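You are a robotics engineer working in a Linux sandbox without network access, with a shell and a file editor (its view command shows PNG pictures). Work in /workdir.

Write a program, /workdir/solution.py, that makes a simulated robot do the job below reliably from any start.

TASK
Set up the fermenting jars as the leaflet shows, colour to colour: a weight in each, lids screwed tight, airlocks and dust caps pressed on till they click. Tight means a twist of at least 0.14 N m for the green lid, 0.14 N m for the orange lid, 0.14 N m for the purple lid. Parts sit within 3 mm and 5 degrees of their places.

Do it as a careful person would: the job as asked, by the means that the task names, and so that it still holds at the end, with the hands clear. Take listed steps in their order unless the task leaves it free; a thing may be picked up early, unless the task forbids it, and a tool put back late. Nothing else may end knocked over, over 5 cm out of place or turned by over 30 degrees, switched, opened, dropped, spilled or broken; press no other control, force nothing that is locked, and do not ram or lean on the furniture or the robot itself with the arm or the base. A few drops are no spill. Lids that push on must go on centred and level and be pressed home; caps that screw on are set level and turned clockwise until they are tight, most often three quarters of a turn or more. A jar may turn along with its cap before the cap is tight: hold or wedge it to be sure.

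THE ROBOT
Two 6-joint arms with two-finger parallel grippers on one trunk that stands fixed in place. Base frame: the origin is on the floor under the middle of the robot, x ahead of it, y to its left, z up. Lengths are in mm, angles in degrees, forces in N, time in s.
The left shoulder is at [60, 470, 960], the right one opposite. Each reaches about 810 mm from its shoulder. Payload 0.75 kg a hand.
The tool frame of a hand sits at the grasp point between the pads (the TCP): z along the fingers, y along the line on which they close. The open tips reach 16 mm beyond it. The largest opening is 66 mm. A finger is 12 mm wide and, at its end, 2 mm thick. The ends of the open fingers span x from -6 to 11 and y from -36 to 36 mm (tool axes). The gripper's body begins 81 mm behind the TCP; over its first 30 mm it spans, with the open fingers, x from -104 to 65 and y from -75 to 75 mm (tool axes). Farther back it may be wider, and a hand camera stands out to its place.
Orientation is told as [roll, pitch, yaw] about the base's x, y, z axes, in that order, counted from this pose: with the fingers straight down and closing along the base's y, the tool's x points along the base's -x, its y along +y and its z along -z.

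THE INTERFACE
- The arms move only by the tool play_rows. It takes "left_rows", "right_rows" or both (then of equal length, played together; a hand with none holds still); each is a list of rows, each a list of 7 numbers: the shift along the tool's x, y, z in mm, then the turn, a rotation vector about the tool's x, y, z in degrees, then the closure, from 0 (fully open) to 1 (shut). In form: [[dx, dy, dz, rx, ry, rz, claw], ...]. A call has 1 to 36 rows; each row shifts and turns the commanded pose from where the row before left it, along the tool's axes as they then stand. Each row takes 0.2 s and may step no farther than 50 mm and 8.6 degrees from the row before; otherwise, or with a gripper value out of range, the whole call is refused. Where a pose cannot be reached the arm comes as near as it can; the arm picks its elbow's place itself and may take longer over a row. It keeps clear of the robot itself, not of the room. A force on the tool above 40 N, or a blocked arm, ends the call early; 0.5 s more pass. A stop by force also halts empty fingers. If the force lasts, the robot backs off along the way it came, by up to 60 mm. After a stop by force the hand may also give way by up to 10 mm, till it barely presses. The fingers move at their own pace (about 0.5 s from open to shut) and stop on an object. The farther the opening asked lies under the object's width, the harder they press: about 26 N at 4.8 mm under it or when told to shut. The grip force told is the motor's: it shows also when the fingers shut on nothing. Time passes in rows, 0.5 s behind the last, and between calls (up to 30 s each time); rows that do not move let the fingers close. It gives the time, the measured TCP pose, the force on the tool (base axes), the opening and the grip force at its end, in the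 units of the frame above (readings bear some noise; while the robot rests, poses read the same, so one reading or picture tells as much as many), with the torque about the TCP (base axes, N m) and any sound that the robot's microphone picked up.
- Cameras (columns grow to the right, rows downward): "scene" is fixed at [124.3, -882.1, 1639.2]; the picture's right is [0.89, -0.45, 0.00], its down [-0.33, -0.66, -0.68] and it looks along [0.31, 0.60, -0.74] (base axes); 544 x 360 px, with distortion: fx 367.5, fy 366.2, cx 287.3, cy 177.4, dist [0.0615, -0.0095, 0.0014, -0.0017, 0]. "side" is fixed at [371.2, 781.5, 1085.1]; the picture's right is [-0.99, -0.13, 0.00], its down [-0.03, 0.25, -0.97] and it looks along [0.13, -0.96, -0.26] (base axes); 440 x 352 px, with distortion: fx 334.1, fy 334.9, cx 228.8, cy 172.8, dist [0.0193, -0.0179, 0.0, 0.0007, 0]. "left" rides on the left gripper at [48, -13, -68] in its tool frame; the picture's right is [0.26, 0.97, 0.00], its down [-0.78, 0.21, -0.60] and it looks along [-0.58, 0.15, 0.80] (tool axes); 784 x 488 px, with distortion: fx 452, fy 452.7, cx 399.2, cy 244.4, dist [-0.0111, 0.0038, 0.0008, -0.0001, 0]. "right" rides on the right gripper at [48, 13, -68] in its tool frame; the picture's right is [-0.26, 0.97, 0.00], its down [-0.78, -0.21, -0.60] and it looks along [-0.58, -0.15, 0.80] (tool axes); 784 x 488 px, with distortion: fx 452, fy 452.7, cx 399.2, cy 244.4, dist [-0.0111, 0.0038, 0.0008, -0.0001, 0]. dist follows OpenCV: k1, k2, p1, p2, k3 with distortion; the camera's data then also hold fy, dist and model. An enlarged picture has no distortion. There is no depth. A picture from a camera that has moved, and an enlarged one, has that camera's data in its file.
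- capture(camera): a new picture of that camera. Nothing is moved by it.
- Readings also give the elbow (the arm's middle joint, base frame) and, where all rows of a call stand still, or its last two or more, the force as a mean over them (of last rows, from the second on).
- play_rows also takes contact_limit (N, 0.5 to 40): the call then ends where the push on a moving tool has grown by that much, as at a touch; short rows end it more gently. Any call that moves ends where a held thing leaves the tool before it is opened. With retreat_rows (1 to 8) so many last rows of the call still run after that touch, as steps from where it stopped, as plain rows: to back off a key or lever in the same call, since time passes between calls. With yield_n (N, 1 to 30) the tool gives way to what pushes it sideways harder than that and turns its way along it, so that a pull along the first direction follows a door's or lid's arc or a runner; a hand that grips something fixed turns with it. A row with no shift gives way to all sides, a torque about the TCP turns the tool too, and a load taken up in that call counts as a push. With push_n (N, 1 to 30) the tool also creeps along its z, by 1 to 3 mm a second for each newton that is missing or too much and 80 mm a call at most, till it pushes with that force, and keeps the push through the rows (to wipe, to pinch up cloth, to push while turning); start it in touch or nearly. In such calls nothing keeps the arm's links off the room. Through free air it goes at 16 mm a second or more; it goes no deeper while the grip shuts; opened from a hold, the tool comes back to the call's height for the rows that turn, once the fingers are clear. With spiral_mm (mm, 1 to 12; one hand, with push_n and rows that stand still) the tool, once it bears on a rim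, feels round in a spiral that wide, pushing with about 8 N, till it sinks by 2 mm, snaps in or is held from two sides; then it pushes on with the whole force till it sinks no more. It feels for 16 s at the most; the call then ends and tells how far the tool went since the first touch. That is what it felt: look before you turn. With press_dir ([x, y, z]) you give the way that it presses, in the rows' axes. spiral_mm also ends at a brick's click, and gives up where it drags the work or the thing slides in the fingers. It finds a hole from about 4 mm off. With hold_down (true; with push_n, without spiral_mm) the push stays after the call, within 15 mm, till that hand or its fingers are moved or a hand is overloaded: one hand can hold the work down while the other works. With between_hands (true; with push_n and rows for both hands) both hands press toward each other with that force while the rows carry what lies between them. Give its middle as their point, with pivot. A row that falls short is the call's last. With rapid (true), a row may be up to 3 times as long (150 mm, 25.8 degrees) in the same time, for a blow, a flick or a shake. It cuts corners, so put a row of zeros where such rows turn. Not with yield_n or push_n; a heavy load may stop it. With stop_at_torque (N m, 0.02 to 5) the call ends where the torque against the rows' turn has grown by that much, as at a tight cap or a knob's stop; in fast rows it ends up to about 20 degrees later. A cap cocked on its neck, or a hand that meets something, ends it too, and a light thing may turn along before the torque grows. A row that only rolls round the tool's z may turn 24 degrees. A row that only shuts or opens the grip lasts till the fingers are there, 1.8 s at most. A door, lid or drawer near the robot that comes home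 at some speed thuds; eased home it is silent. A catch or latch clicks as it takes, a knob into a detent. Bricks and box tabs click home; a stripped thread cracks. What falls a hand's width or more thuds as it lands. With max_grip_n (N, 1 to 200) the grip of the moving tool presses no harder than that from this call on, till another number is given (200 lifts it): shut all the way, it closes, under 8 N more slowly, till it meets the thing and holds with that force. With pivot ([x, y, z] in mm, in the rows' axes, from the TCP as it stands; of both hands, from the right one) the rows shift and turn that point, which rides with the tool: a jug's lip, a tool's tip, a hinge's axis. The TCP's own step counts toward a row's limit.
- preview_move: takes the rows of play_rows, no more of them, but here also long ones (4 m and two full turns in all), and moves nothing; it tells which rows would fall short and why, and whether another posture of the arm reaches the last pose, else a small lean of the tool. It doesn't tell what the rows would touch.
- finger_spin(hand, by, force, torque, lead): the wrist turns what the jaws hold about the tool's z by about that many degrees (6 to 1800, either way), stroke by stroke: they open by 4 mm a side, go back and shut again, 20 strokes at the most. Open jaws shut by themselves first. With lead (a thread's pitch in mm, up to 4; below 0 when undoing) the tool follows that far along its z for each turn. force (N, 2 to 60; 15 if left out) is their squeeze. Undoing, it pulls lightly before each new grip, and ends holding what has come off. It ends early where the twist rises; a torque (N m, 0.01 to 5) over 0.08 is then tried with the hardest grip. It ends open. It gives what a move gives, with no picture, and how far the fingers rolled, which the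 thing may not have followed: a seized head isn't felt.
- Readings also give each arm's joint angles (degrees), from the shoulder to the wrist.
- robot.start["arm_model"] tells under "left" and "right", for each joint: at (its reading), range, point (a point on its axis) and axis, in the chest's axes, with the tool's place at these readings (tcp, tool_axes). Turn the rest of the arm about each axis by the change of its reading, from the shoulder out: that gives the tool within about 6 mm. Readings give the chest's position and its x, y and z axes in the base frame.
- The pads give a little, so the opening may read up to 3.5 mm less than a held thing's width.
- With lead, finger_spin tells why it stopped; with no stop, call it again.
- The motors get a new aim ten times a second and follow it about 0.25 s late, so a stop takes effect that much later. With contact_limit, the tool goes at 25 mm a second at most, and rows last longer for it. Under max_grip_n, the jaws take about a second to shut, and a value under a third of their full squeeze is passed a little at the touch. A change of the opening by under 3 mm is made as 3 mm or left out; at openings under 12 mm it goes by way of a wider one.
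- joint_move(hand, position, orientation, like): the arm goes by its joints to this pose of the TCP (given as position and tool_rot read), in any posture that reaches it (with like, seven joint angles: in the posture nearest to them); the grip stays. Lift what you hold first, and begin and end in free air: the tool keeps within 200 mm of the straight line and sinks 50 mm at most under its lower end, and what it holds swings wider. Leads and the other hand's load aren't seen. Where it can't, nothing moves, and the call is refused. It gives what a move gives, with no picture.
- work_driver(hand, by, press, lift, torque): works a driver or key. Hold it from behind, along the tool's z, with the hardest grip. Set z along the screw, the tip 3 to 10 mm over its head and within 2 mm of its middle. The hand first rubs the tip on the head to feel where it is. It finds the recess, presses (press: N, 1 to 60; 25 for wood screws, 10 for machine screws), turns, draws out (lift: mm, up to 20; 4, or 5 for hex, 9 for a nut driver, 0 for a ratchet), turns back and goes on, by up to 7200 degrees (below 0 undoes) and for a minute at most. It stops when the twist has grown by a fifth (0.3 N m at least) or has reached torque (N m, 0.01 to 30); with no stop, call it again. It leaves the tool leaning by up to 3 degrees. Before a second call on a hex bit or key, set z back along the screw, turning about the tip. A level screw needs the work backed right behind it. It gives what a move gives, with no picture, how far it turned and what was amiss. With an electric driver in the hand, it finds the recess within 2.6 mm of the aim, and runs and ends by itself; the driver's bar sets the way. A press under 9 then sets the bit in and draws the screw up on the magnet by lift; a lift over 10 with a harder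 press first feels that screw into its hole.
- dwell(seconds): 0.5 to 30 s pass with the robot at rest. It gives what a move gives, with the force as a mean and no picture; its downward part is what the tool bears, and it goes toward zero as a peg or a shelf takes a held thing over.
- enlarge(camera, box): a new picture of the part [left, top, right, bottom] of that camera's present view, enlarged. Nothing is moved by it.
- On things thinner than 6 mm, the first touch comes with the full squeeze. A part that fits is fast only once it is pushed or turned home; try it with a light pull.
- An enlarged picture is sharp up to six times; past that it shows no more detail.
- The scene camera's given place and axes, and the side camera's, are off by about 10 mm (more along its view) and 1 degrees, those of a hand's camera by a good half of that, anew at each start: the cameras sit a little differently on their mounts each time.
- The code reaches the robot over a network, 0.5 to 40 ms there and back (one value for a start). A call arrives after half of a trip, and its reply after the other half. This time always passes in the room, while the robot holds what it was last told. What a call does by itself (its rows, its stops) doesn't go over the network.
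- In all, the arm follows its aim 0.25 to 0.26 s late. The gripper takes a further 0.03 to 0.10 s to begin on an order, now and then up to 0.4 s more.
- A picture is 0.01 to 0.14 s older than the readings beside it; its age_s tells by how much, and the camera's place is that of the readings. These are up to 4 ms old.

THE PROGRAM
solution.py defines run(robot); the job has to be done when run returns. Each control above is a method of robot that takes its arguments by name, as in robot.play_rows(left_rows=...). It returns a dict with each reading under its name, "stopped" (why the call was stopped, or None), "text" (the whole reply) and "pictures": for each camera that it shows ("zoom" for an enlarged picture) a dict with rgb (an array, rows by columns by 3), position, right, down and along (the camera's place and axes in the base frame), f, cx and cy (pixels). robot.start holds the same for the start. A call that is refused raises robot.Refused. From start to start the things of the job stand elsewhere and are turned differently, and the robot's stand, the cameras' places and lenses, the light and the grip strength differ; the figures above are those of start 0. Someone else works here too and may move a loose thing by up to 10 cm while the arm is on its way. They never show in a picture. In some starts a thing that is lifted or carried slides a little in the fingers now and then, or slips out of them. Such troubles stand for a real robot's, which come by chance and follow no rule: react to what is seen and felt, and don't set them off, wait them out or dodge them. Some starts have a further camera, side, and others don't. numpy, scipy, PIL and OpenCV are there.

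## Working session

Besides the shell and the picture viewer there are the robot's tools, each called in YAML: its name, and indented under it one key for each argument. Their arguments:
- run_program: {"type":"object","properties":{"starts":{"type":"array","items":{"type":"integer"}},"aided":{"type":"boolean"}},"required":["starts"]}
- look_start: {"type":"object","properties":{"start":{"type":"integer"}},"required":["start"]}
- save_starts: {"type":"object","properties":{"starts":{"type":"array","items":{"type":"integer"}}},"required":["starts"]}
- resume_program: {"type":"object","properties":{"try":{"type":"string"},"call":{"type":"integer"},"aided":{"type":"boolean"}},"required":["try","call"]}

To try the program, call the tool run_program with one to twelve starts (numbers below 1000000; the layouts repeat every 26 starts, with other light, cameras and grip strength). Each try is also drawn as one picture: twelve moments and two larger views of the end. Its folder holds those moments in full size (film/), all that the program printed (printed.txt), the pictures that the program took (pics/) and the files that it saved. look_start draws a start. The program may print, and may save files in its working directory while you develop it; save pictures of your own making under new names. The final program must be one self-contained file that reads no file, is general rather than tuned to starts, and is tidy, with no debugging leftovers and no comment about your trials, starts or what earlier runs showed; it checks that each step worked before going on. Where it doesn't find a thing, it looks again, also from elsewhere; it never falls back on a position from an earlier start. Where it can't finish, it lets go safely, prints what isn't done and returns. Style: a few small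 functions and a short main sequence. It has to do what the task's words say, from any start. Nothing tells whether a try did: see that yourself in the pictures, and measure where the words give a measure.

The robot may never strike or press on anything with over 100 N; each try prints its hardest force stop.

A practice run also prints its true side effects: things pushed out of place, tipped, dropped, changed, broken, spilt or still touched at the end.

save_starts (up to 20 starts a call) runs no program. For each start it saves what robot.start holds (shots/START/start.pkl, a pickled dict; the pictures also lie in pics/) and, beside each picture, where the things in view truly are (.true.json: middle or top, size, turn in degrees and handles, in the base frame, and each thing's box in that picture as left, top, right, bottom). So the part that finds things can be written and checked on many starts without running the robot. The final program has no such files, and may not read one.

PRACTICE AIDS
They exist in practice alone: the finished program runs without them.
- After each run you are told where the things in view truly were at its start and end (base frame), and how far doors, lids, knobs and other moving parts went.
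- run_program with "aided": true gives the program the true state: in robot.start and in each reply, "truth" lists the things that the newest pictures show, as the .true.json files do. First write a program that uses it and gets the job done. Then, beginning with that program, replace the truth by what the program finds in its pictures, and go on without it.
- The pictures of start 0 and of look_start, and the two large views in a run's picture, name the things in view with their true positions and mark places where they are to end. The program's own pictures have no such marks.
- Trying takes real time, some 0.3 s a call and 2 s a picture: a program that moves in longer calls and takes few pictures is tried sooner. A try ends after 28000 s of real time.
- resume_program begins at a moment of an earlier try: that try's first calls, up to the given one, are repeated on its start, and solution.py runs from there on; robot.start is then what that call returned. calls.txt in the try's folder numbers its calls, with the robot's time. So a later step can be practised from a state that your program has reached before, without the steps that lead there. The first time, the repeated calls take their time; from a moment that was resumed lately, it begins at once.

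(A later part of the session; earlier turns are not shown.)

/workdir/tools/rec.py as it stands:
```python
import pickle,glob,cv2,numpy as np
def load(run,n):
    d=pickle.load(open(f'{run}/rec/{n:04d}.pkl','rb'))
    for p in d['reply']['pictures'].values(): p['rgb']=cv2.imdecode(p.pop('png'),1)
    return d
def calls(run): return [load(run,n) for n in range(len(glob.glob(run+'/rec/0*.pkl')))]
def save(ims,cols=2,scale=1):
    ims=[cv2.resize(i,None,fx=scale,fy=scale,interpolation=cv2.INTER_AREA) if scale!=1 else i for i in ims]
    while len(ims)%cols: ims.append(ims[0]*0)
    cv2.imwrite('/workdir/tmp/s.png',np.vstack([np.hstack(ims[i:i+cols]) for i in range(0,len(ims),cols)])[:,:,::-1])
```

```bash
cd /workdir; cat src/f_steps.py
```

```text
# ---------------------------------------------------------------- planning

WORK_PLACE = upright([368, -80, TABLE], -90)   # of the holder: both arms reach all its wells there
PAD = np.array([0, 0, 10.0])                   # the middle of the pads in the tool frame
CARRY_HEIGHT = 58                              # of the holder: it clears the small parts even if it slides
ANY_TILT = (0, 15, 30, 40)
AMPLE = 11                                     # spare room beyond which more is no better
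HOLDER_HOLDS = [((0, -39.3, 0), 180, 16), ((47.5, 0, 0), 90, 33),   # place, azimuth and width
                ((-47.5, 0, 0), 90, 33), ((0, 39.3, 0), 180, 16)]


@dataclass
class Way:
    """How a thing gets somewhere: the arm, its poses for taking it and for setting it, and a score."""
    arm: Arm
    take: np.ndarray
    put: np.ndarray
    score: float = 0.0


def hand_on(kind, foot, azimuth, tilt):
    """The tool pose for holding a thing; an airlock that is barely in reach is held higher up, nearer the fingertips."""
    axes, (higher, nearer) = attitude(azimuth, tilt), (kind is AIRLOCK) * np.clip([tilt - 40, (tilt - 61) / 3], 0, [22, 3])
    return frame(foot + UP * (kind.grip_z + higher) - axes @ (PAD + UP * nearer), axes)


def standoff(kind, pose):
    """The pose from which the hand goes straight along its fingers to hold a thing."""
    return backed(pose, min((kind.height - kind.grip_z + 22) / -pose[2, 2], 66))


def spare_room(arm, kind, pose, blocks):
    """What a hand that goes to this pose and lifts from there has to spare, to the blocks and in its joints."""
    q, before = arm.joints(pose), standoff(kind, pose)
    if q is None or arm.joints(raised(pose, 45), reach=600) is None or arm.joints(before, reach=596) is None:
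        return -np.inf
    joint_room = min((70 - q[1]) * 8, q[2] - 27, (140 - abs(q[3])) / 3, q[4] - 11)
    return min(clearance([pose, (pose + before) / 2, before], kind.opening, blocks) - 5, joint_room, AMPLE)


def best_hold(arm, kind, foot, tilt, blocks):
    """The score and the pose of the roomiest hold on a thing that stands at foot."""
    best = (-np.inf, None)
    for turn in sorted(range(-60, 61, 10) if tilt > 15 else range(-160, 161, 20), key=abs):
        if AMPLE - abs(turn) / 30 > best[0]:
            pose = hand_on(kind, foot, arm.bearing(foot) + turn, tilt)
            room = spare_room(arm, kind, pose, blocks)
            if room > 0 and room - abs(turn) / 30 > best[0]:
                best = (room - abs(turn) / 30, pose)
    return best


def plan(bench, part, goal, tilts, onto=None):
    """The best way to bring the part's foot to the goal, or None."""
    if part.fallen:
        return None
    ends = (part.at, bench.blocks(part, part.on, *part.bears)), (goal, bench.blocks(part, onto, *part.bears))
    for arm in bench.arms_for(part.kind):
        best = Way(arm, None, None, -np.inf)
        for rank, tilt in enumerate(tilts):
            if AMPLE - rank > best.score:
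                (first, take), (second, put) = (best_hold(arm, part.kind, foot, tilt, blocks) for foot, blocks in ends)
                best = max(best, Way(arm, take, put, min(first, second) - rank), key=lambda way: way.score)
        if best.take is not None:
            return best
    return None


def plan_fitting(bench, part):
    return plan(bench, part, part.seat, part.kind.tilts, part.target)


def usable(bench, part, foot):
    """Whether a part at foot leaves the work place free and can be taken in its turn, with the jars standing there."""
    kind = part.kind
    holder = Block(WORK_PLACE, HOLDER_HALF, 0, TABLE + HOLDER.height)
    jars = Block(WORK_PLACE, (WELL_PITCH, 0), JAR.radius, max(kind.home_z + kind.height, JAR.home_z + JAR.height))
    blocks = bench.fixtures + [holder, jars] + [footprint(other) for other in bench.parts if other.kind.home_z > kind.home_z]
    return holder.distance(foot) > kind.radius + 12 and any(
        best_hold(arm, kind, foot, tilt, blocks)[0] > 3 and best_hold(arm, kind, part.seat_at(WORK_PLACE), tilt, [])[0] > 3
        for arm in bench.arms_for(kind) for tilt in kind.tilts)


def free_spots(bench, part, radius):
    """The spots on the table with so much room around them, the nearest to the part first."""
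    spots = np.array([(x, y, TABLE) for x, y in product(range(320, 621, 20), range(-510, 331, 20))])
    spots = spots[np.min([block.distance(spots) for block in bench.blocks(part)], 0) > radius + 25]
    return sorted(spots, key=lambda spot: norm(spot - part.at))


def plan_parking(bench, part, away_from=()):
    """A way to the nearest free spot from which the part can be fitted, or None."""
    spots = (spot for spot in free_spots(bench, part, part.kind.radius) if all(block.distance(spot) > 140 for block in away_from))
    ways = (plan(bench, part, spot, ANY_TILT) for spot in spots if usable(bench, part, spot))
    return next(filter(None, islice(ways, 20)), None)


def middle_hold(arm, place, tilt, blocks):
    """The roomiest hold around the middle of a jar at this place, with the hand so tilted from its axis; or None."""
    holds = [place @ hand_on(replace(JAR, grip_z=60), np.zeros(3), azimuth, tilt) for azimuth in range(0, 360, 6)]
    rooms = [(spare_room(arm, JAR, hold, blocks) * (1 - abs(hold[2, 1])), hold) for hold in holds if hold[2, 2] < -0.3]
    rooms.sort(key=lambda room: -room[0])
    return next((hold for room, hold in rooms if room > 0 and arm.ascent(arm.joints(hold), TABLE + 220)), None)


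def plan_righting(bench, jar):
    """A way to stand a fallen jar up or, failing that, to lay it down with its mouth toward the arm."""
    blocks = bench.blocks(jar) + [replace(TABLE_TOP, top=TABLE - 4)]
    takes = [(arm, sign * tilt, middle_hold(arm, jar.pose, sign * tilt, blocks))
             for tilt, sign, arm in product((45, 55, 35, 65, 80, 95, 110, 125, 140), (1, -1), bench.arms)]
    takes = [(arm, tilt, take) for arm, tilt, take in takes if take is not None]
    goals = [(upright(spot), arm, tilt, take)
             for spot in free_spots(bench, jar, JAR.radius)[:120:4] for arm, tilt, take in takes if abs(tilt) < 70]
    goals += [(lying(spot, arm.bearing(spot) + turn), arm, tilt, take)
              for spot in free_spots(bench, jar, JAR.height / 2)[::4] for arm, tilt, take in takes for turn in (180, 140, 220)]
    ways = (Way(arm, take, middle_hold(arm, goal, tilt, blocks)) for goal, arm, tilt, take in goals)
    return next((way for way in ways if way.put is not None), None)


def plan_carrying(bench, holder, goal):
    """A way to carry the holder by the wood around its middle well."""
    for (point, azimuth, width), arm, tilt in product(HOLDER_HOLDS, bench.arms_for(HOLDER), HOLDER.tilts):
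        hold = hand_on(HOLDER, np.array(point), azimuth, tilt)
        ends = [place @ hold for place in (holder.pose, goal)]
        HOLDER.width, HOLDER.opening = width, width + 18
        if all(spare_room(arm, HOLDER, pose, bench.blocks(holder)) > 3 and arm.joints(raised(pose, CARRY_HEIGHT)) is not None
               for pose in ends):
            return Way(arm, *ends)
    return None


# ---------------------------------------------------------------- handling

IN_HAND = np.array([3, 0.5, 3, 0.5, 1, 1e-3])
SEATED = np.array([5, 5, 3, 1, 1, 1e-3])
SNUG = 0.2    # N m as read, with the wrist's friction: a lid that resists so much may be at its stop
TIGHT = 0.2   # N m net of that friction: the twist asked for and a margin


def check_grip(arm):
    if abs(arm.gap - arm.held.kind.width) > 4.5:
        raise Trouble(f"the {arm.held} has slipped in the fingers")


def reachable(arm, poses):
    """The first of the poses that the arm can take."""
    for pose in poses:
        if arm.joints(pose) is not None:
            return pose
    raise Trouble(f"the {arm.side} arm doesn't reach")


def clear_of(arm, kind, pose):
    """The standoff, or as much of it as the arm reaches."""
    return reachable(arm, np.linspace(standoff(kind, pose), pose, 9)[:5])


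def grasp(bench, arm, thing, pose, roll=None):
    """Goes to a thing along the fingers and closes them on it."""
    before = clear_of(arm, thing.kind, pose)
    if roll is not None or norm(difference(arm.pose, before)) > 8 or abs(arm.gap - thing.kind.opening) > 3:
        arm.opening = thing.kind.opening
        bench.go(arm, arm.joints(before, roll))
    arm.settle(before, pose[:3, 1:2].T, within=1.5)
    arm.move(pose, step=8)
    arm.settle(pose, np.eye(3), within=2.5)
    if norm((arm.pose - pose)[:3, 3]) > 6:
        raise Trouble(f"the fingers are held up on their way to the {thing}")
    arm.grip(0)
    if abs(arm.gap - thing.kind.width) > 4.5:
        arm.grip(thing.kind.opening)
        raise Trouble(f"the fingers don't hold the {thing} as they should")
    arm.held, arm.took, thing.origin = thing, pose, replace(thing)
    if thing.kind is HOLDER and bench.holder_place is None:
        bench.holder_place = thing.pose
    across = arm.pose[:3, 1]
    centred = upright(thing.at + across * (across @ (arm.pose[:3, 3] - thing.at)), np.degrees(np.arctan2(-across[0], across[1])))
    thing.put(thing.pose if thing.kind is HOLDER or thing.fallen else centred, arm)


def make_room(bench, thing, planner, *arguments):
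    """Parks the thing's neighbours, the nearest first, till the planner finds a way to take it; gives that way."""
    place = footprint(thing)
    for part in sorted(bench.parts, key=lambda part: place.distance(part.at) - part.kind.height / 2):
        if part.on is None and part is not thing and place.distance(part.at) < 110 and plan_parking(bench, part, [place]):
            park(bench, part, [place])
            way = planner(bench, thing, *arguments)
            if way:
                return way
    raise Trouble(f"there is no way to take the {thing}")


def get_hold(bench, thing, planner, *arguments):
    """Looks where the thing is now and grasps it in the way that the planner gives."""
    for _ in range(4):
        way = planner(bench, thing, *arguments) or make_room(bench, thing, planner, *arguments)
        before = thing.pose
        way.arm.opening = thing.kind.opening
        bench.locate(way.arm, thing, standoff(thing.kind, way.take))
        way.take = thing.pose @ inv(before) @ way.take
        if norm(difference(thing.pose, before)) < 5 and way.arm.joints(way.take) is not None:
            grasp(bench, way.arm, thing, way.take)
            return way
    raise Trouble(f"the {thing} isn't seen at one place")


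def take(bench, thing, planner, *arguments):
    """Gets hold of the thing and lifts it; gives the way that was planned for it."""
    way = get_hold(bench, thing, planner, *arguments)
    way.arm.load = thing.kind.weight
    way.arm.move(reachable(way.arm, [raised(way.take, by) for by in (40, 30)]), step=8)
    check_grip(way.arm)
    return way


def holding(arm, pose, foot, headroom):
    """The tool pose, turned about as the given one, at which the held thing stands at foot, as upright as can be."""
    lean = np.degrees(np.cross((pose @ arm.held.local)[:3, 2], UP))
    turns = [rot(lean * part) @ pose[:3, :3] for part in (1, 0.7, 0.4, 0)]
    return raised(reachable(arm, [frame(foot + UP * headroom - axes @ arm.held.local[:3, 3], axes) for axes in turns]), -headroom)


def measure_held(arm):
    """Corrects from a picture how the thing lies in the fingers, where it may have slid down."""
    thing = arm.held
    slides = np.arange(0, thing.kind.height - thing.kind.grip_z + 8, 4)
    match = View(arm).best_fit(thing, np.outer(slides, -UP), IN_HAND)
    if match.quality > GOOD:
        thing.put(match.pose, arm)
    check_grip(arm)


def lower(bench, arm, pose, foot, travel):
    """Lowers the held thing into its seat at foot, trying round about if it catches; gives the tool pose for the seat."""
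    thing = arm.held
    bench.go(arm, arm.joints(reachable(arm, [raised(pose, travel + by) for by in (18, 14, 10)])))
    for n in range(15):
        if n % 5 == 0:
            measure_held(arm)
            pose = holding(arm, pose, foot, travel + 12)
        aim = shifted(pose, rot(UP * 137.5 * n)[0] * min(n, 1.3 + n / 7))
        arm.move(raised(aim, travel + 4), step=8)
        arm.settle(raised(aim, travel + 4))
        arm.move(raised(aim, max(travel - 9, 0)), step=4)
        if thing.at[2] - foot[2] < max(travel - 5, 4):
            pose, arm.load = frame([*arm.pose[:2, 3], pose[2, 3]], pose[:3, :3]), 0
            arm.move(pose, step=5, force=-UP)
            check_grip(arm)
            return pose
        arm.move(raised(aim, travel + 6), step=8)
    raise Trouble(f"the {thing} doesn't go in")


def press(arm, pose):
    """Presses the held part, harder and harder, till it clicks."""
    for force in (6, 11, 16, 22, 27, 32):
        if "snap" not in arm.heard:
            arm.move(raised(pose, max(0, arm.pose[2, 3] - pose[2, 3] - 2)), force=-force * UP)
    if "snap" not in arm.heard:
        raise Trouble(f"the {arm.held} didn't click")


def let_be(arm, on):
    """Notes that the held thing has come to rest on another or on the table."""
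    thing, arm.held, arm.load = arm.held, None, 0
    if thing.fallen:
        thing.put(lying(apply(thing.pose, UP * JAR.height / 2), yaw_of(thing.pose @ inv(ON_ITS_SIDE))), None)
    else:
        thing.put(upright([*thing.at[:2], thing.kind.home_z if on else thing.kind.rest_z], yaw_of(thing.pose)), on)


def release(arm, on):
    """Takes the push off, lets the held thing go where it stands and draws the hand back."""
    thing, arm.load = arm.held, 0
    arm.follow([arm.q], rest=1)
    let_be(arm, on)
    arm.grip(thing.kind.opening)
    arm.move(clear_of(arm, thing.kind, arm.pose), step=12)


def stroke(bench, arm, lid, height):
    """Turns the lid, which is so far from home, by most of a turn or till it is tight; tells whether it is.

    Pressing down keeps the jar from turning along. The fingers bear a hard press only briefly before they slide.
    """
    def joints(rise, roll):
        pose = reachable(arm, [hand_on(LID, np.r_[lid.seat[:2], LID.home_z + rise], 0, 0)])
        return np.r_[arm.joints(pose)[:5], min(roll, 165)]

    start, snug, tight = joints(height, -165), False, False
    grasp(bench, arm, lid, arm.tool(start), start)
    while not tight and arm.q[5] < 155 and height > -4:
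        arm.follow([joints(height - 0.3, arm.q[5] + (0 if snug else 30))], force=-(20 if snug else 12) * UP)
        tight = snug and arm.wring(TIGHT)
        snug, height = arm.twist > SNUG, apply(arm.pose, PAD)[2] - LID.grip_z - LID.home_z
    release(arm, lid.target)
    return tight


def screw(bench, lid):
    if not any(stroke(bench, bench.arms[1], lid, height) for height in (7, 4, 2, 2, 2)):
        raise Trouble(f"the {lid} doesn't get tight")


def shove(arm, poses):
    """Pushes through the poses, making up for the arm's give with more force."""
    force = np.zeros(3)
    for pose in poses:
        arm.move(pose, force=force)
        levers = arm.jacobian(arm.q)[:2]
        give = levers / np.degrees(STIFFNESS) @ levers.T * 1000   # mm per N
        force[:2] += 0.5 * np.linalg.solve(give, (pose - arm.pose)[:2, 3])
        force *= 20 / max(norm(force), 20)
    arm.follow([arm.q])


def push(bench, way, turn):
    """Pushes the holder along one of its axes with the tips of the open fingers, turning it evenly as it goes.

    It goes as far as an arm reaches, and tells whether that was any way at all.
    """
    holder, ahead, options = bench.holder, way / norm(way), []
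    places = [holder.pose @ upright(rot(UP * turn * part / 2) @ way * part, turn * part)
              for part in np.linspace(0, 1, int(norm(way) / 12) + 2)]
    for arm, tilt in product(bench.arms_for(HOLDER), (45, 50, 40, 55, 36)):
        axes = attitude(np.degrees(np.arctan2(ahead[1], ahead[0])), tilt)
        hand = frame(UP * 29 - ahead * (np.abs(ahead[:2]) @ HOLDER_HALF + 13), axes)
        before = holder.pose @ shifted(hand, -8 * ahead)
        free = lambda pose: arm.joints(pose, reach=597) is not None and clearance([pose], WIDEST, bench.fixtures) > 0
        options.append((arm, list(takewhile(free, [raised(before, 30), before, *(place @ hand for place in places)]))))
    arm, poses = max(options, key=lambda option: len(option[1]))
    if len(poses) < 4:
        return False
    arm.opening = WIDEST
    bench.go(arm, arm.joints(poses[0]))
    arm.move(poses[1], step=8)
    shove(arm, poses[2:])
    holder.put(places[len(poses) - 3], None)
    arm.move(backed(arm.pose, 25), step=12)
    return True


# ---------------------------------------------------------------- the steps of the job

def park(bench, part, away_from=()):
    way = take(bench, part, plan_parking, away_from)
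    lower(bench, way.arm, way.put, np.r_[apply(way.put, PAD)[:2], TABLE], 0)
    release(way.arm, None)


def stand_up(bench, jar):
    way = take(bench, jar, plan_righting)
    bench.go(way.arm, way.arm.joints(raised(way.put, 25)))
    way.arm.move(way.put, step=5)
    release(way.arm, None)
    bench.locate(way.arm, jar, way.arm.pose)


def clear_work_place(bench):
    """Parks the parts that are in the way, till a fresh look finds none."""
    def in_the_way(part):
        return not part.seated and norm(part.at - WORK_PLACE[:3, 3]) < 320 and not usable(bench, part, part.at)

    for _ in range(3):
        for part in filter(in_the_way, bench.parts):
            park(bench, part)
        bench.review(WORK_PLACE[:3, 3])
        if not any(map(in_the_way, bench.parts)):
            return
    raise Trouble("the work place doesn't get clear")


def carry_holder(bench, goal):
    holder = bench.holder
    arm = take(bench, holder, plan_carrying, goal).arm
    start, end = (raised(place, CARRY_HEIGHT) for place in (holder.origin.pose, goal))
    detours = [nudged(start, difference(end, start) * part - [0, aside, 0, 0, 0, 0])
               for aside in range(0, 121, 20) for part in (0.5, 0.3, 0.15)]
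    routes = [[place @ inv(holder.local) for place in (start, via, end)] for via in detours]
    swept = lambda route: [nudged(a, difference(b, a) * part) for a, b in zip(route, route[1:]) for part in np.linspace(0, 1, 9)]
    room = lambda route: min(clearance(swept(route), arm.gap, bench.blocks(holder), holder), 15)
    for pose in max(routes, key=room):
        arm.move(pose, step=12)
        check_grip(arm)
    pose = goal @ inv(holder.local)
    arm.move(pose, step=6)
    arm.settle(raised(pose, arm.pose[2, 3] - pose[2, 3]), within=3)   # having slid, it comes down early
    release(arm, None)
    bench.locate(arm, holder, arm.pose)
    if holder.perched or norm(holder.at - goal[:3, 3]) > 12:
        raise Trouble("the holder doesn't stand where it was set down")


def drag_holder(bench, goal):
    """Draws the loaded holder over the table by its middle jar, allowing for the jar's play."""
    holder, jar = bench.holder, bench.parts[1]
    way = get_hold(bench, jar, plan, jar.at, (55, 60, 50, 45, 40), holder)
    arm, shift = way.arm, (goal - holder.pose)[:3, 3] * (1, 1, 0)
    play = shift / norm(shift) * 9
    try:
        shove(arm, [shifted(way.take, (shift + play) * part) for part in [*np.linspace(0, 1, int(norm(shift) / 12) + 3)[1:], 1, 1]])
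        arm.move(shifted(arm.pose, -play))
    finally:
        holder.put(shifted(holder.pose, (arm.pose - way.take)[:3, 3] * (1, 1, 0)), None)
        release(arm, holder)
    bench.locate(arm, holder)


def bring_holder(bench):
    clear_work_place(bench)
    (drag_holder if bench.holder.bears else carry_holder)(bench, WORK_PLACE)


def astray(bench):
    """Whether the holder has been moved off the work place and offers a hold to bring it back."""
    return norm(bench.holder.at - WORK_PLACE[:3, 3]) > 14 and (bench.parts[1].done or not bench.holder.bears)


def set_in_place(bench, part):
    """Takes the part, lowers it into its seat and presses it home if it is one that clicks."""
    if plan_fitting(bench, part) is None:
        park(bench, part)
    way = plan_fitting(bench, part)
    if way is None:
        raise Trouble(f"there is no way to fit the {part}")
    way.arm.opening = WIDEST
    bench.locate(way.arm, part.target, standoff(part.kind, way.put))
    if astray(bench):
        raise Trouble("the holder has been moved")
    way = take(bench, part, plan_fitting)
    way.arm.heard = ""
    pose = lower(bench, way.arm, way.put, part.seat, part.kind.travel)
    try:
        if part.kind in (AIRLOCK, CAP):
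            press(way.arm, pose)
    finally:
        release(way.arm, part.target)


def centre(bench, weight):
    """Draws a weight that lies to one side to the middle of its jar."""
    for _ in range(4):
        way = norm((weight.at - weight.seat)[:2]) > 1.4 and plan_fitting(bench, weight)
        if way:
            grasp(bench, way.arm, weight, way.take)
            way.arm.move(way.put)
            release(way.arm, weight.target)
            bench.locate(way.arm, weight, way.arm.pose, SEATED)


def fit_one(bench, kind):
    """Fits the next part of this kind that can be got at, and checks that it is seated."""
    if astray(bench):
        bring_holder(bench)
    left = [part for part in bench.parts if part.kind is kind and not part.done]
    part = next((part for part in left if part.seated or plan_fitting(bench, part)), left[0])
    if not (part.seated and kind is LID):
        set_in_place(bench, part)
    if kind is LID:
        screw(bench, part)
    if kind in (JAR, WEIGHT, LID):
        bench.locate(bench.busy, part, bench.busy.pose, sigma=SEATED)
        if part.at[2] > max(part.seat[2], kind.home_z) + 3.5 or norm((part.at - part.seat)[:2]) > 6:
            raise Trouble(f"the {part} isn't seated")
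    if kind is WEIGHT:
        centre(bench, part)
    part.done = True


def slide_back(bench):
    """Pushes the holder back to its place: first lengthwise, then ahead in stages."""
    for _ in range(8):
        bench.locate(bench.busy or bench.arms[1], bench.holder)
        rest = inv(bench.holder.pose) @ bench.holder_place
        ahead, turn = rest[1, 3], yaw_of(rest)
        aside = rest[0, 3] + ahead * np.tan(np.radians(turn / 2))
        stage = ahead / max(1, np.ceil(ahead / 100))
        if abs(aside) > 18 and push(bench, np.array([aside, 0, 0]), 0):
            continue
        if ahead < 12:
            break
        if not push(bench, np.array([0, stage, 0]), np.clip(turn * stage / ahead, -stage / 6, stage / 6)):
            if ahead < 100:
                break
            drag_holder(bench, bench.holder.pose @ frame([0, 30, 0]))   # there is no room behind it
    if norm(bench.holder.at - bench.holder_place[:3, 3]) > 40:
        raise Trouble("the holder is not back in its place")


def put_back(bench, arm):
    """Puts the held thing where it was taken, or else straight down."""
    origin = arm.held.origin
    try:
        if origin.fallen or origin.kind is HOLDER:
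            bench.go(arm, arm.joints(raised(arm.took, 25)))
            arm.move(arm.took, step=5)
        else:
            lower(bench, arm, arm.took, origin.at, 15)
    except Trouble:
        arm.load, height = 0, np.inf
        while arm.gap > 4 and arm.pose[2, 3] < height - 3:
            height = arm.pose[2, 3]
            arm.move(raised(arm.pose, -7), step=4)
    release(arm, origin.on)


def free_hand(bench):
    """Gets the working arm clear and in step again, with empty fingers."""
    arm = bench.busy or bench.arms[0]
    thing = arm.held
    if thing and arm.gap < 4:
        let_be(arm, None)
        arm.opening = WIDEST
    elif thing and thing.kind is LID and thing.origin.seated:
        release(arm, thing.target)
    with suppress(Trouble):
        arm.rise(60)
    arm.jump(arm.q)
    if arm.held:
        put_back(bench, arm)


def recover(bench):
    """Frees the hand, looks at what is around it and rights a holder or a jar that has fallen."""
    point, holder = (bench.busy or bench.arms[0]).pose[:3, 3], bench.holder
    free_hand(bench)
    if holder.origin and not holder.bears:
        bench.locate(bench.arms[1], holder, spots=FROM_AFAR)
        if holder.perched:
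            carry_holder(bench, bench.holder_place)
    bench.review(point)
    for jar, _ in product(bench.parts, range(3)):
        if jar.fallen:
            stand_up(bench, jar)


def attempt(bench, step, *arguments):
    """Does a step, starting it afresh a few times if it goes wrong."""
    for tries in range(6):
        try:
            if tries:
                recover(bench)
            return step(bench, *arguments)
        except Trouble as trouble:
            print(f"{step.__name__}: {trouble}")
    raise Trouble(f"{step.__name__} keeps going wrong")
```

```bash
cd /workdir; cat src/c_things.py
```

```text
# ---------------------------------------------------------------- the things and their outlines
#
# An outline is an array with a row for each point on a visible edge: the point, the edge's
# tangent, the direction out of the surface, the mix of red, green and blue that drops in that
# direction, and the edge's role.

COLOURS = ("green", "orange", "purple")   # in the order of the holder's wells
HUES = {"green": (62, 160), "orange": (4, 44), "purple": (245, 345)}
TINT = {"green": (-0.5, 1, -0.5), "orange": (0.6, 0, -0.6), "purple": (0.5, -1, 0.5), "white": (0.6, 0.2, -0.1)}
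RINGS = {**TINT, "orange": (1.5, -1.95, 0.45)}   # against the holder's wood
LIGHT, BLUE, WOOD = np.full(3, 1 / 3), np.array([0, 0, 1]), (1, 0, -1)
FAINT, PLAIN, PAINTED = 0, 1, 2   # may not show; must show; must show, with the thing's colour inside
WELL_PITCH, HOLDER_HALF = 95.0, np.array([150, 47.5])


def edges(points, *columns):
    vectors = [np.broadcast_to(column, points.shape) for column in columns[:3]]
    return np.column_stack([points, *vectors, np.full(len(points), columns[3])])


def arc(eye, radius, z, part, signal, role=PLAIN, count=20, centre=(0, 0)):
    """The near or far part of a level circle as seen from the eye, or all of it."""
    toward = eye[:2] - centre
    half = np.arccos(min(radius / norm(toward), 1))
    low, high = {"near": (0.12 - half, half - 0.12), "far": (half + 0.12, 2 * np.pi - half - 0.12), "all": (0, 2 * np.pi)}[part]
    count = max(0, int(count * (high - low) / np.pi))
    angles = np.arctan2(toward[1], toward[0]) + low + (high - low) * (np.arange(count) + 0.5) / max(count, 1)
    out = np.column_stack([np.cos(angles), np.sin(angles), 0 * angles])
    return edges(out * radius + [*centre, z], out[:, [1, 0, 2]] * [-1, 1, 0], out, signal, role)


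def straight(a, b, out, signal, role=PLAIN, count=12):
    return edges(np.linspace(a, b, 2 * count + 1)[1::2], np.subtract(b, a), out, signal, role)


def flanks(eye, radius, low, high, signal, role=PLAIN, count=3):
    """The two side lines of an upright cylinder."""
    count *= bool(norm(eye[:2]) > 1.3 * radius)
    angles = np.arctan2(eye[1], eye[0]) + np.arccos(min(radius / norm(eye[:2]), 1)) * np.array([-1, 1])
    outs = np.column_stack([np.cos(angles), np.sin(angles), 0 * angles])
    return np.vstack([straight(out * radius + UP * low, out * radius + UP * high, out, signal, role, count) for out in outs])


def drum(eye, thing, radius, low, high, signal, role, count=20, chamfer=0.0):
    """A solid cylinder. Off the table it is seen at flat angles, at which its top may glare."""
    steep = eye[2] - high > norm(eye[:2])
    top = (radius, high - chamfer) if steep else (radius - chamfer, high)
    return np.vstack([arc(eye, *top, "far", signal, FAINT if thing.on and not steep else role, count),
                      arc(eye, radius, low, "near", signal, role, count),
                      flanks(eye, radius, low, high - chamfer, signal, role, count // 7)])


def hidden(points, eye, centre, radius, low, high):
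    """Which points an upright cylinder hides from the eye."""
    ray = eye - points
    rise = np.where(np.abs(ray[:, 2]) < 1e-6, 1e-6, ray[:, 2])
    enter, leave = np.sort([(low - points[:, 2]) / rise, (high - points[:, 2]) / rise], axis=0).clip(0, 1)
    nearest = np.clip(((centre - points[:, :2]) * ray[:, :2]).sum(1) / norm(ray[:, :2]) ** 2, enter, leave)
    return (leave > enter) & (norm(points[:, :2] + nearest[:, None] * ray[:, :2] - centre) < radius)


def holder_outline(eye, thing):
    parts = [arc(eye, 37.3, 30, "all", RINGS[colour], FAINT if colour == "orange" else PLAIN, 14, (WELL_PITCH * (n - 1), 0))
             for n, colour in enumerate(COLOURS)]
    for axis, side in product((0, 1), (-1, 1)):
        out, along = np.eye(3)[axis] * side, np.eye(3)[1 - axis] * (HOLDER_HALF[1 - axis] - 3)
        middle = out * HOLDER_HALF[axis] + UP * (30 if eye @ out < HOLDER_HALF[axis] else 0)
        parts.append(straight(middle - along, middle + along, out, WOOD, PLAIN if middle[2] else FAINT, 8 + 12 * axis))
    outline = np.vstack(parts)
    for jar in thing.bears:
        outline = outline[~hidden(outline[:, :3], eye, jar.local[:2, 3], 32, 6, 120)]
    return outline


def jar_outline(eye, thing):
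    colour = thing.colour
    if thing.seated and eye[2] - 110 > 0.7 * norm(eye[:2]):   # from above, go by the glass rim
        return np.vstack([arc(eye, 26, 110, "all", BLUE, PLAIN), arc(eye, 23, 110, "near", (1, 0, -1), PLAIN)])
    food = {"green": (0.3, 0.7, -1), "orange": TINT["orange"], "purple": (1, -1, 0)}[colour]
    band = np.array({"green": (-1, 0.8, 0), "orange": TINT["orange"], "purple": (-0.3, -0.5, 1)}[colour])
    ends = [arc(eye, 26.6, 4.6, "near" if eye[2] > 4.6 else "far", food, PLAIN, 14),
            arc(eye, 26.6, 82, "far" if eye[2] > 82 else "near", food, PLAIN if norm(eye) < 300 or thing.fallen else FAINT, 14)]
    parts = [flanks(eye, 26.6, 5, 42, food, PLAIN, 5), *ends, flanks(eye, 30.2, 55.8, 70, band, PAINTED, 4)]
    if thing.fallen:
        parts.append(flanks(eye, 26, 97, 108, BLUE, FAINT))
    else:
        parts.append(arc(eye, 26.6, 82, "near", (0, 0.3, 0.5), FAINT, 14))
    if colour != "orange":
        parts += [arc(eye, 30.2, 55.8, "near", band * np.sign(eye[2] - 55.8), PLAIN if thing.fallen else PAINTED),
                  arc(eye, 30.2, 70, "near", -band * np.sign(eye[2] - 70))]
    return np.vstack([part[part[:, 2] > 30 * thing.seated] for part in parts])


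def weight_outline(eye, thing):
    signal = BLUE if thing.on else TINT["white"]
    disc = arc(eye, 21.2, 6, "far", signal, PLAIN if thing.on else PAINTED)
    if not thing.seated:
        disc = np.vstack([disc, arc(eye, 21.2, 0.5, "near", signal, PLAIN if thing.on else FAINT),
                          arc(eye, 21.2, 6, "near", BLUE, FAINT)])
    knob = arc(eye, 5.5, 26, "near", LIGHT, PLAIN if isinstance(thing.on, Arm) else FAINT, 12)
    return np.vstack([disc[~hidden(disc[:, :3], eye, 0, 9, 7, 28)], knob])


def lid_outline(eye, thing):
    tint = np.array(TINT[thing.colour])
    rim = np.vstack([drum(eye, thing, 30, 0, 16.2, tint, PAINTED), arc(eye, 30, 16.2, "near", 0.7 * LIGHT, FAINT)])
    return np.vstack([rim[~hidden(rim[:, :3], eye, 0, 13, 16, 29.5)], drum(eye, thing, 11.3, 16.2, 28, -tint, PLAIN, 14)])


def airlock_outline(eye, thing):
    tint = np.array((1, -1, 0) if thing.colour == "orange" else TINT[thing.colour])
    parts = [arc(eye, 15.7, 25.3, "near", -tint, PLAIN, 16), arc(eye, 15.7, 25.3, "far", tint, FAINT, 10),
             arc(eye, 15.5, 72, "all", LIGHT, FAINT, 10), arc(eye, 13, 72, "all", -LIGHT, FAINT, 10)]
    if not thing.seated:
        return np.vstack([*parts, arc(eye, 15.7, 15.6, "near", tint, PAINTED, 16), flanks(eye, 15.7, 15.6, 25.3, tint)])
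    lid = lid_outline(eye + UP * AIRLOCK.seat_z, thing)   # against which the collar doesn't show
    lid[:, 2] -= AIRLOCK.seat_z
    return np.vstack([*parts, lid[~hidden(lid[:, :3], eye, 0, 17, 15, 72)]])


def cap_outline(eye, thing):
    return np.vstack([drum(eye, thing, 19.5, 0, 18, TINT[thing.colour], PAINTED, chamfer=1.5),
                      arc(eye, 18, 18, "near", LIGHT, FAINT)])


def fingers_outline(gap):
    lines = [((7.7, 2.7, 14.4), (12.3, 12.4, -8), (1, 0, 0)), ((5.6, 0, 15.92), (-0.6, 0, 15.92), (0, -1, 0)),
             ((-3.1, 0.2, 13.9), (-15.9, 3.76, -22), (-1, -1, 0))]
    return np.vstack([straight(*(np.array(line) + [(0, gap / 2, 0), (0, gap / 2, 0), (0, 0, 0)]) * (1, side, 1), -LIGHT)
                      for line in lines for side in (-1, 1)])


@dataclass(eq=False)
class Kind:
    name: str
    outline: callable
    radius: float
    height: float
    paint_z: float            # height of the middle of its coloured surface
    grip_z: float             # height of the pads above its foot
    width: float = 0.0        # the opening that reads when it is held
    opening: float = WIDEST   # the opening to take it with
    weight: float = 0.0
    rest_z: float = TABLE     # where its foot is before it is taken
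    side: str = "right"       # the arm that usually fits it
    tilts: tuple = (0,)       # tilts of the hand that suit it, the best first
    base: "Kind" = None       # what it goes on
    seat_z: float = 0.0       # height of its foot above the foot of that, when home
    travel: float = 0.0       # how far it goes down from the first touch till it is home

    @property
    def home_z(self):
        return self.base.home_z + self.seat_z if self.base else TABLE


HOLDER = Kind("holder", holder_outline, 47.5, 30, 30, grip_z=23, weight=6.5, tilts=(35, 40, 45, 30, 50, 20, 60))
JAR = Kind("jar", jar_outline, 30, 110, 63, grip_z=78, width=59, weight=3.3, side="left",
           tilts=(35, 40, 30, 45, 50), base=HOLDER, seat_z=6, travel=24)
WEIGHT = Kind("weight", weight_outline, 21, 26, 7, grip_z=19, width=13, opening=23, weight=0.4,
              tilts=(0, 10), base=JAR, seat_z=82, travel=28)
LID = Kind("lid", lid_outline, 30, 28, 14, grip_z=10, width=57.5, tilts=(0, 10, 20, 30), base=JAR, seat_z=97, travel=13)
AIRLOCK = Kind("airlock", airlock_outline, 16, 72, 21, grip_z=42, width=29, opening=48, rest_z=TABLE + 6,
               tilts=(20, 25, 30, 35, 40, 45, 50, 54, 57, 60, 63, 65, 67, 70), base=LID, seat_z=14, travel=14)
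CAP = Kind("dust cap", cap_outline, 19.5, 18, 15, grip_z=12, width=37, opening=58, side="left",
           tilts=(20, 25, 30, 35, 40, 45, 50), base=AIRLOCK, seat_z=59, travel=13)


@dataclass(eq=False)
class Thing:
    kind: Kind
    colour: str
    on: object = None         # the thing or the arm that bears it, if not the table
    local: np.ndarray = None  # the pose of its foot on that, or in the base frame
    target: "Thing" = None    # what it belongs on
    origin: "Thing" = None    # itself as it stood when it was last taken
    bears: list = field(default_factory=list)
    done: bool = False

    def __str__(self):
        if self.kind is WEIGHT:
            return f"weight for the {self.target}"
        return self.kind.name if self.kind is HOLDER else f"{self.colour} {self.kind.name}"

    @property
    def pose(self):
        return self.local if self.on is None else self.on.pose @ self.local

    @property
    def at(self):
        return self.pose[:3, 3]

    @property
    def seated(self):
        return isinstance(self.on, Thing)

    @property
    def fallen(self):
        return self.local is not None and self.pose[2, 2] < 0.5

    @property
    def perched(self):
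        """Whether it is the holder, lying on something that it has dropped onto."""
        return self.kind is HOLDER and self.local is not None and self.at[2] > TABLE + 3.5

    @property
    def seat(self):
        """Where its foot belongs."""
        return self.seat_at(self.target.pose) if self.kind is JAR else self.target.at + UP * self.kind.seat_z

    def seat_at(self, place):
        """Where its foot would belong with the holder at this place."""
        if self.kind is JAR:
            return apply(place, np.array([WELL_PITCH * (COLOURS.index(self.colour) - 1), 0, JAR.seat_z]))
        return self.target.seat_at(place) + UP * self.kind.seat_z

    def put(self, pose, on):
        if self.seated:
            self.on.bears.remove(self)
        self.on, self.local = on, pose if on is None else inv(on.pose) @ pose
        if self.seated:
            on.bears.append(self)


@dataclass
class Block:
    """An obstacle: a rectangle with rounded sides that reaches from the table up to top."""
    pose: np.ndarray
    half: tuple
    radius: float
    top: float

    def distance(self, points):
        flat = np.abs((points[..., :2] - self.pose[:2, 3]) @ self.pose[:2, :2]) - self.half
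        side, above = norm(flat.clip(0)) + flat.max(-1).clip(max=0) - self.radius, points[..., 2] - self.top
        return np.where((side > 0) & (above > 0), np.hypot(side, above), np.maximum(side, above))


ON_ITS_SIDE = frame([-JAR.height / 2, 0, 0], rot([0, 90, 0]))


def lying(middle, heading):
    """The pose of a jar that lies on the table with its mouth toward the heading."""
    return upright([*middle[:2], TABLE + JAR.radius], heading) @ ON_ITS_SIDE


def perches(holder):
    """The poses, about its place, in which the holder may lie on small things."""
    leans = [(0, 0, 26), (0, 0, 18), (0, 4, 11), (0, -4, 11)] + [(roll, 0, 0.8 * abs(roll)) for roll in (-27, -19, -11, 11, 19, 27)]
    return [upright([holder.at[0] + ahead, holder.at[1], TABLE + z], yaw_of(holder.pose) + turn) @ frame(turn=rot([roll, pitch, 0]))
            for (roll, pitch, z), ahead, turn in product(leans, (-30, 30), range(-15, 16, 3))]


def footprint(thing):
    top = thing.at[2] + thing.kind.height
    if thing.fallen:
        return Block(thing.pose @ inv(ON_ITS_SIDE), (JAR.height / 2, JAR.radius), 0, TABLE + 2 * JAR.radius)
    if thing.kind is HOLDER:
        return Block(thing.pose, HOLDER_HALF, 0, top)
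    return Block(frame(thing.at), (0, 0), thing.kind.radius, top)
```

```bash
cd /workdir; ls tools; for f in tools/wts6.py tools/wts7.py; do echo "## $f"; cat $f; done; cat src/rec.py | head -120; ls runs | tail -30; ls runs/031_start162 | head -20
```

```text
ba.py
cover.py
drift.py
dumpcal.py
ed.py
errmodel.py
f2.py
finger0.py
finger1.py
fits.py
fr.py
fr2.py
fr3.py
fr4.py
fr5.py
fric.py
fric2.py
fric3.py
hold.py
kin.py
layouts.py
lg.sh
mkh.sh
moved.py
offl.py
other.py
ov.py
overview.py
plot.py
pnp.py
psh.py
rec.py
refit.py
scr.py
scr2.py
see.py
sheet.py
sim.py
simall.sh
slips.py
t1.py
t2.py
t3.py
t4.py
t5.py
t6.py
t7.py
t8.py
tw.py
tw2.py
tw3.py
tw4.py
tw5.py
wh.py
wts.py
wts2.py
wts3.py
wts4.py
wts5.py
wts6.py
wts7.py
## tools/wts6.py
import sys,re; sys.path.insert(0,'tools')
from wts2 import *
np.set_printoptions(precision=2,suppress=True,linewidth=200)
num=lambda s:np.array(s.split(),float)
R={}
for run in sorted(glob.glob(f'/workdir/runs/{sys.argv[1]}_*')):
    log=open(run+'/log.txt').read(); blocks=re.split(r'\n== ',log); S=seqs(run)
    for b in blocks:
        m=re.findall(r'HELD (\w+) (lid|airlock|dust)',b)
        if not m or '!!' in b or not b.startswith('fit_one'): continue
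        col,kind=m[-1]
        v=S.get({'green':'cabbage','orange':'carrot','purple':'beetroot'}[col]+' jar')
        if not v: continue
        n=np.array([x[0] for x in v]); d=np.array([x[1] for x in v]); at=lambda k:d[max(0,np.searchsorted(n,k,'right')-1)]
        held=int(re.findall(r'#(\d+) HELD',b)[-1]); P={int(k):num(p) for k,p in re.findall(r'#(\d+) \d+s . \w+ p\[([^]]*)\]',b)}
        grips=[int(x) for x in re.findall(r'#(\d+) \d+s . grip',b) if int(x)>held]
        if kind=='lid':
            if len(grips)<5: continue
            jar=num(re.findall(r'SEE \w+ jar q\S+ at\[([^]]*)\]',b)[-1])[:2] if 'jar q' in b else None
            if jar is None: continue
            for name,g,g0 in (('placement',grips[0],held),('grasp1',grips[1],grips[1]-1),('stroke1 run',grips[2]-2,grips[1]),('stroke1 release',grips[2],grips[2]-2),('grasp2',grips[3],grips[3]-1),('last release',grips[-1],grips[-1]-2)):
                if g in P: R.setdefault(name,[]).append(np.r_[P[g if 'grasp' in name or 'run' in name else g-1][:2]-jar,at(g+('run' not in name and 'grasp' not in name))-at(g0)])
        else: R.setdefault(kind,[]).append(np.r_[0,0,at(grips[0]+1)-at(held)])
for k,v in R.items():
    v=np.array(v); o,s=v[:,:2],v[:,2:]; oc=o-o.mean(0)
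    print(f'{k:16s} n{len(v)} arm-jar mean',o.mean(0),'sd',o.std(0),'| slip mean',s.mean(0),'msq',(s**2).sum(1).mean().round(2),'n>=2:',(np.linalg.norm(s,axis=1)>=2).sum(),'slope',((oc*s).sum()/((oc**2).sum()+1e-9)).round(2))
## tools/wts7.py
import sys,re; sys.path.insert(0,'tools')
from wts2 import *
np.set_printoptions(precision=1,suppress=True,linewidth=200)
for run in sorted(glob.glob(f'/workdir/runs/{sys.argv[1]}_*')):
    lines={int(m.group(1)):l for l in open(run+'/log.txt') for m in [re.search(r'#(\d+) \d+s',l)] if m}
    log=open(run+'/log.txt').read(); first=re.search(r'== fit_one lid call (\d+)',log)
    if not first: continue
    for k,v in seqs(run).items():
        v=[x for x in v if x[0]>=int(first.group(1))]
        for i in range(4,len(v)-4):
            r=np.exp(1j*np.radians(v[i][4]-v[i-1][4])); c=lambda d:d[0]+1j*d[1]
            if abs(r-1)>0.1: continue
            one=abs(c(v[i][1])-c(v[i-1][1])); a=np.mean([c(x[1]) for x in v[i-4:i]]); b=np.mean([c(x[1]) for x in v[i:i+4]])
            if one>=1.4 and abs(a-b)>=1.5 and abs(v[i+3][4]-v[i-4][4])<8:
                l=re.sub(r' +',' ',lines.get(v[i][0],'?').strip()); l=re.sub(r'(e\[ ?\S+ \S+ \S+)[^]]*\]',r'\1]',l)
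                print(run[-12:],k[:4],f'{a:.1f}->{b:.1f}','jar',v[i][2][:2]-v[i-1][2][:2],'w',v[i][3][:2]-v[i-1][3][:2],l[:95])

# ---- development recorder (not part of the final program)
import pickle as _pk, os as _os, time as _time, traceback as _tb
np.set_printoptions(precision=1, suppress=True, linewidth=220)
T0 = _time.time()
def say(*a):
    with open('log.txt', 'a') as f: f.write(' '.join(map(str, a)) + '\n')
class Recorder:
    def __init__(s, robot, n=0):
        s.robot, s.start, s.Refused, s.n, s.truth, s.time = robot, robot.start, robot.Refused, n, {}, 0
        _os.makedirs('rec', exist_ok=True); s.keep('start', {}, robot.start)
    def keep(s, name, k, r):
        s.last = r; s.time = r.get('time', s.time); pics = {c: {a: b for a, b in p.items() if a != 'rgb'} for c, p in (r.get('pictures') or {}).items()}
        if name in ('capture', 'start'):
            for c, p in (r.get('pictures') or {}).items(): pics[c]['png'] = cv2.imencode('.png', p['rgb'], [16, 1])[1]
        else: pics = {}
        _pk.dump(dict(name=name, args=k, reply={**r, 'pictures': pics}, state=state(B[0]) if B and name == 'capture' else None), open(f'rec/{s.n:04d}.pkl', 'wb')); s.n += 1
    def __getattr__(s, name):
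        def call(**k):
            r = getattr(s.robot, name)(**k); s.keep(name, k, r); return r
        return call
MOVES = []; B = []; G = [np.eye(4)]
def state(b):
    al = [b.holder] + b.parts + b.arms; ix = lambda o: None if o is None else next(i for i, a in enumerate(al) if a is o)
    return dict(things=[(t.local, ix(t.on), t.done) for t in al[:16]], busy=ix(b.busy), place=b.holder_place, fix=[(f.pose, f.half, f.radius, f.top) for f in b.fixtures], G=G[0],
                arms=[dict({k: v for k, v in vars(a).items() if k not in ('robot', 'held', 'optics')}, held=ix(a.held)) for a in b.arms])
def restore(b, d):
    al = [b.holder] + b.parts + b.arms; ob = lambda i: None if i is None else al[i]
    for t, (l, on, done) in zip(al, d['things']): t.local, t.on, t.done = l, ob(on), done
    for t in al[:16]:
        if t.seated: t.on.bears.append(t)
    for a, v in zip(b.arms, d['arms']): vars(a).update(v); a.held = ob(v['held'])
    b.busy, b.holder_place, b.fixtures, G[0] = ob(d['busy']), d['place'], [Block(*f) for f in d['fix']], d['G']
def true_of(thing, r):
    food = {'green': 'cabbage', 'orange': 'carrot', 'purple': 'beetroot'}
    name = {HOLDER: 'jar holder', WEIGHT: 'pickle weight', JAR: f'{food.get(thing.colour)} jar'}.get(thing.kind, str(thing))
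    c = [t for t in r.get('truth') or [] if t['name'] == name]
    if not c: return None
    t = min(c, key=lambda t: norm(np.array(t['centre']) - thing.at)); return np.array(t['centre'], float), t
def vs_truth(thing, r):
    t = true_of(thing, r)
    if t is None: return ''
    return f"ERR{apply(G[0] @ thing.pose, UP * thing.kind.height / 2) - t[0]} tilt{t[1]['tilt']}" + (f" yaw{yaw_of(G[0] @ thing.pose) - t[1]['yaw']:.1f}" if thing.kind is HOLDER else '')
def _logged(method):
    inner = getattr(Arm, method)
    def outer(s, *a, **k):
        q0, n0 = s.q, s.robot.n
        try: return inner(s, *a, **k)
        finally:
          if s.robot.n > n0:
            r = s.robot.last; e = ''
            if method == 'follow':
                F = (a[1:2] or [k.get('force', (0, 0, 0))])[0]
                e = f'e{difference(s.pose, s.tool(a[0][-1]))} n{len(a[0])}' + (f' f{np.array(F)}' if np.any(F) else '')
                MOVES.append(dict(n=s.robot.n - 1, side=s.side, q0=q0, path=np.array(a[0]), q=s.q, cmd=s.command, load=s.load, force=F, held=s.held is not None))
            extra = [l for l in r['text'].split('\n') if not l.startswith(('left_', 'right_', 'time', 'chest', 'left joints', 'right joints'))]
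            say(f"  #{s.robot.n - 1} {s.robot.time:.0f}s {s.side[0]} {method} p{s.pose[:3, 3]}", e, f"F{np.round(r[s.side + '_contact_force']).astype(int)[2]} Mz{s.twist} g{s.gap}", r['stopped'] or '', extra or '')
    setattr(Arm, method, outer)
for _m in ('follow', 'grip'): _logged(_m)
_wring = Arm.wring
def _w2(s, *a):
    n = s.robot.n; ok = _wring(s, *a); say(f"  #{n} WRING {ok} p{s.pose[:3, 3]} roll{s.q[5]:.0f} Mz{s.twist} grip{s.robot.last[s.side + '_grasp_force']}"); return ok
Arm.wring = _w2
LASTFIT = [None]; _fit = View.best_fit
def _f(s, *a, **k): LASTFIT[:] = [_fit(s, *a, **k)]; return LASTFIT[0]
View.best_fit = _f
_measure = Bench.measure
def _m2(b, view, thing, *a, **k):
    at = thing.at; ok = _measure(b, view, thing, *a, **k); rb = view.arm.robot
    say(f" #{rb.n - 1} SEE {thing} q{LASTFIT[0].quality:.2f} at{thing.at} d{thing.at - at}", vs_truth(thing, rb.last), '' if ok else 'NOT SEEN'); return ok
Bench.measure = _m2
_mh = measure_held
def measure_held(arm):
    t = arm.held; p = t.pose; _mh(arm); rb = arm.robot
    say(f" #{rb.n - 1} HELD {t} q{'/'.join(f'{m.quality:.2f}' for m in LASTFIT[::-1])} d{difference(t.pose, p)}", vs_truth(t, rb.last), '| target', vs_truth(t.target, rb.last) if t.target else '')
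_find = find
def find(thing, views, others):
    ok = _find(thing, views, others); say(f" FIND {thing} in {len(views)}:", thing.at if ok else 'no'); return ok
_cal = calibrate
TRUE = {}; _vi = View.__init__
def _vi2(s, arm, rgb=None):
    _vi(s, arm, rgb); s.reply = arm.robot.last
View.__init__ = _vi2
def calibrate(arms, things, views):
    t0 = _time.time(); _cal(arms, things, views); say(f'calibrated in {_time.time() - t0:.0f}s', [a.errors for a in arms])
    r = dict(truth=[t for v in views for t in v.reply.get('truth') or []]); K = [t for t in things if t.local is not None and true_of(t, r)]
    if K:
        P = np.array([t.at[:2] @ (1, 1j) for t in K]); Q = np.array([true_of(t, r)[0][:2] @ (1, 1j) for t in K]); ok = abs(P - Q) < 20; P, Q = P[ok], Q[ok]
        z = np.vdot(P - P.mean(), Q - Q.mean()); z /= abs(z); t = Q.mean() - z * P.mean(); G[0] = upright([t.real, t.imag, 0], np.angle(z, deg=True))
        say('gauge', G[0][:2, 3], round(yaw_of(G[0]), 2), [f"{t.colour[0]}{t.kind.name[0]}:{norm((apply(G[0], t.at) - true_of(t, r)[0])[:2]):.1f}" for t in K])
_attempt = attempt; _print = print
def print(*a): say('!!', *a); _print(*a)
def attempt(bench, step, *a):
    rb = bench.arms[0].robot
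    say(f"== {step.__name__} {a[0].name if a else ''} call {rb.n - 1} t{rb.time:.0f} real{_time.time() - T0:.0f}")
    _pk.dump(state(bench), open(f'rec/state{rb.n - 1:04d}.pkl', 'wb')); _pk.dump(MOVES, open('moves.pkl', 'wb'))
    return _attempt(bench, step, *a)
_init = Bench.__init__
def _init2(b, robot): _init(b, robot); B[:] = [b]
Bench.__init__ = _init2
_run = run
def run(robot):
    try:
        if RESUME is None: return _run(Recorder(robot))
        folder, n = RESUME; start = _pk.load(open(f'/workdir/runs/{folder}/rec/0000.pkl', 'rb'))['reply'] if _os.path.exists(f'/workdir/runs/{folder}/rec/0000.pkl') else None
        for p in start['pictures'].values(): p['rgb'] = cv2.imdecode(p.pop('png'), 1)
        rb = Recorder(robot, n); rb.start = start; bench = Bench(rb); restore(bench, _pk.load(open(f'/workdir/runs/{folder}/rec/state{n:04d}.pkl', 'rb')))
        if bench.holder_place is None:
            attempt(bench, bring_holder)
        for part in [p for p in bench.parts if not p.done][:STEPS]: attempt(bench, fit_one, part.kind)
        if all(p.done for p in bench.parts): attempt(bench, slide_back)
        bench.withdraw()
    except Exception:
        say(_tb.format_exc()); raise
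    finally:
        say(f'end real{_time.time() - T0:.0f} cpu{_time.process_time():.0f}'); _pk.dump(MOVES, open('moves.pkl', 'wb'))
027_start141
027_start142
027_start143
027_start149
028_start138
028_start144
028_start145
028_start146
028_start147
028_start148
028_start150
028_start151
028_start152
028_start153
028_start154
028_start155
029_start152
030_start152
031_start160
031_start161
031_start162
031_start163
031_start164
031_start165
031_start166
031_start167
031_start168
031_start169
031_start170
031_start171
calls.txt
film
film.png
log.txt
moves.pkl
pics
printed.txt
rec
solution.py
```

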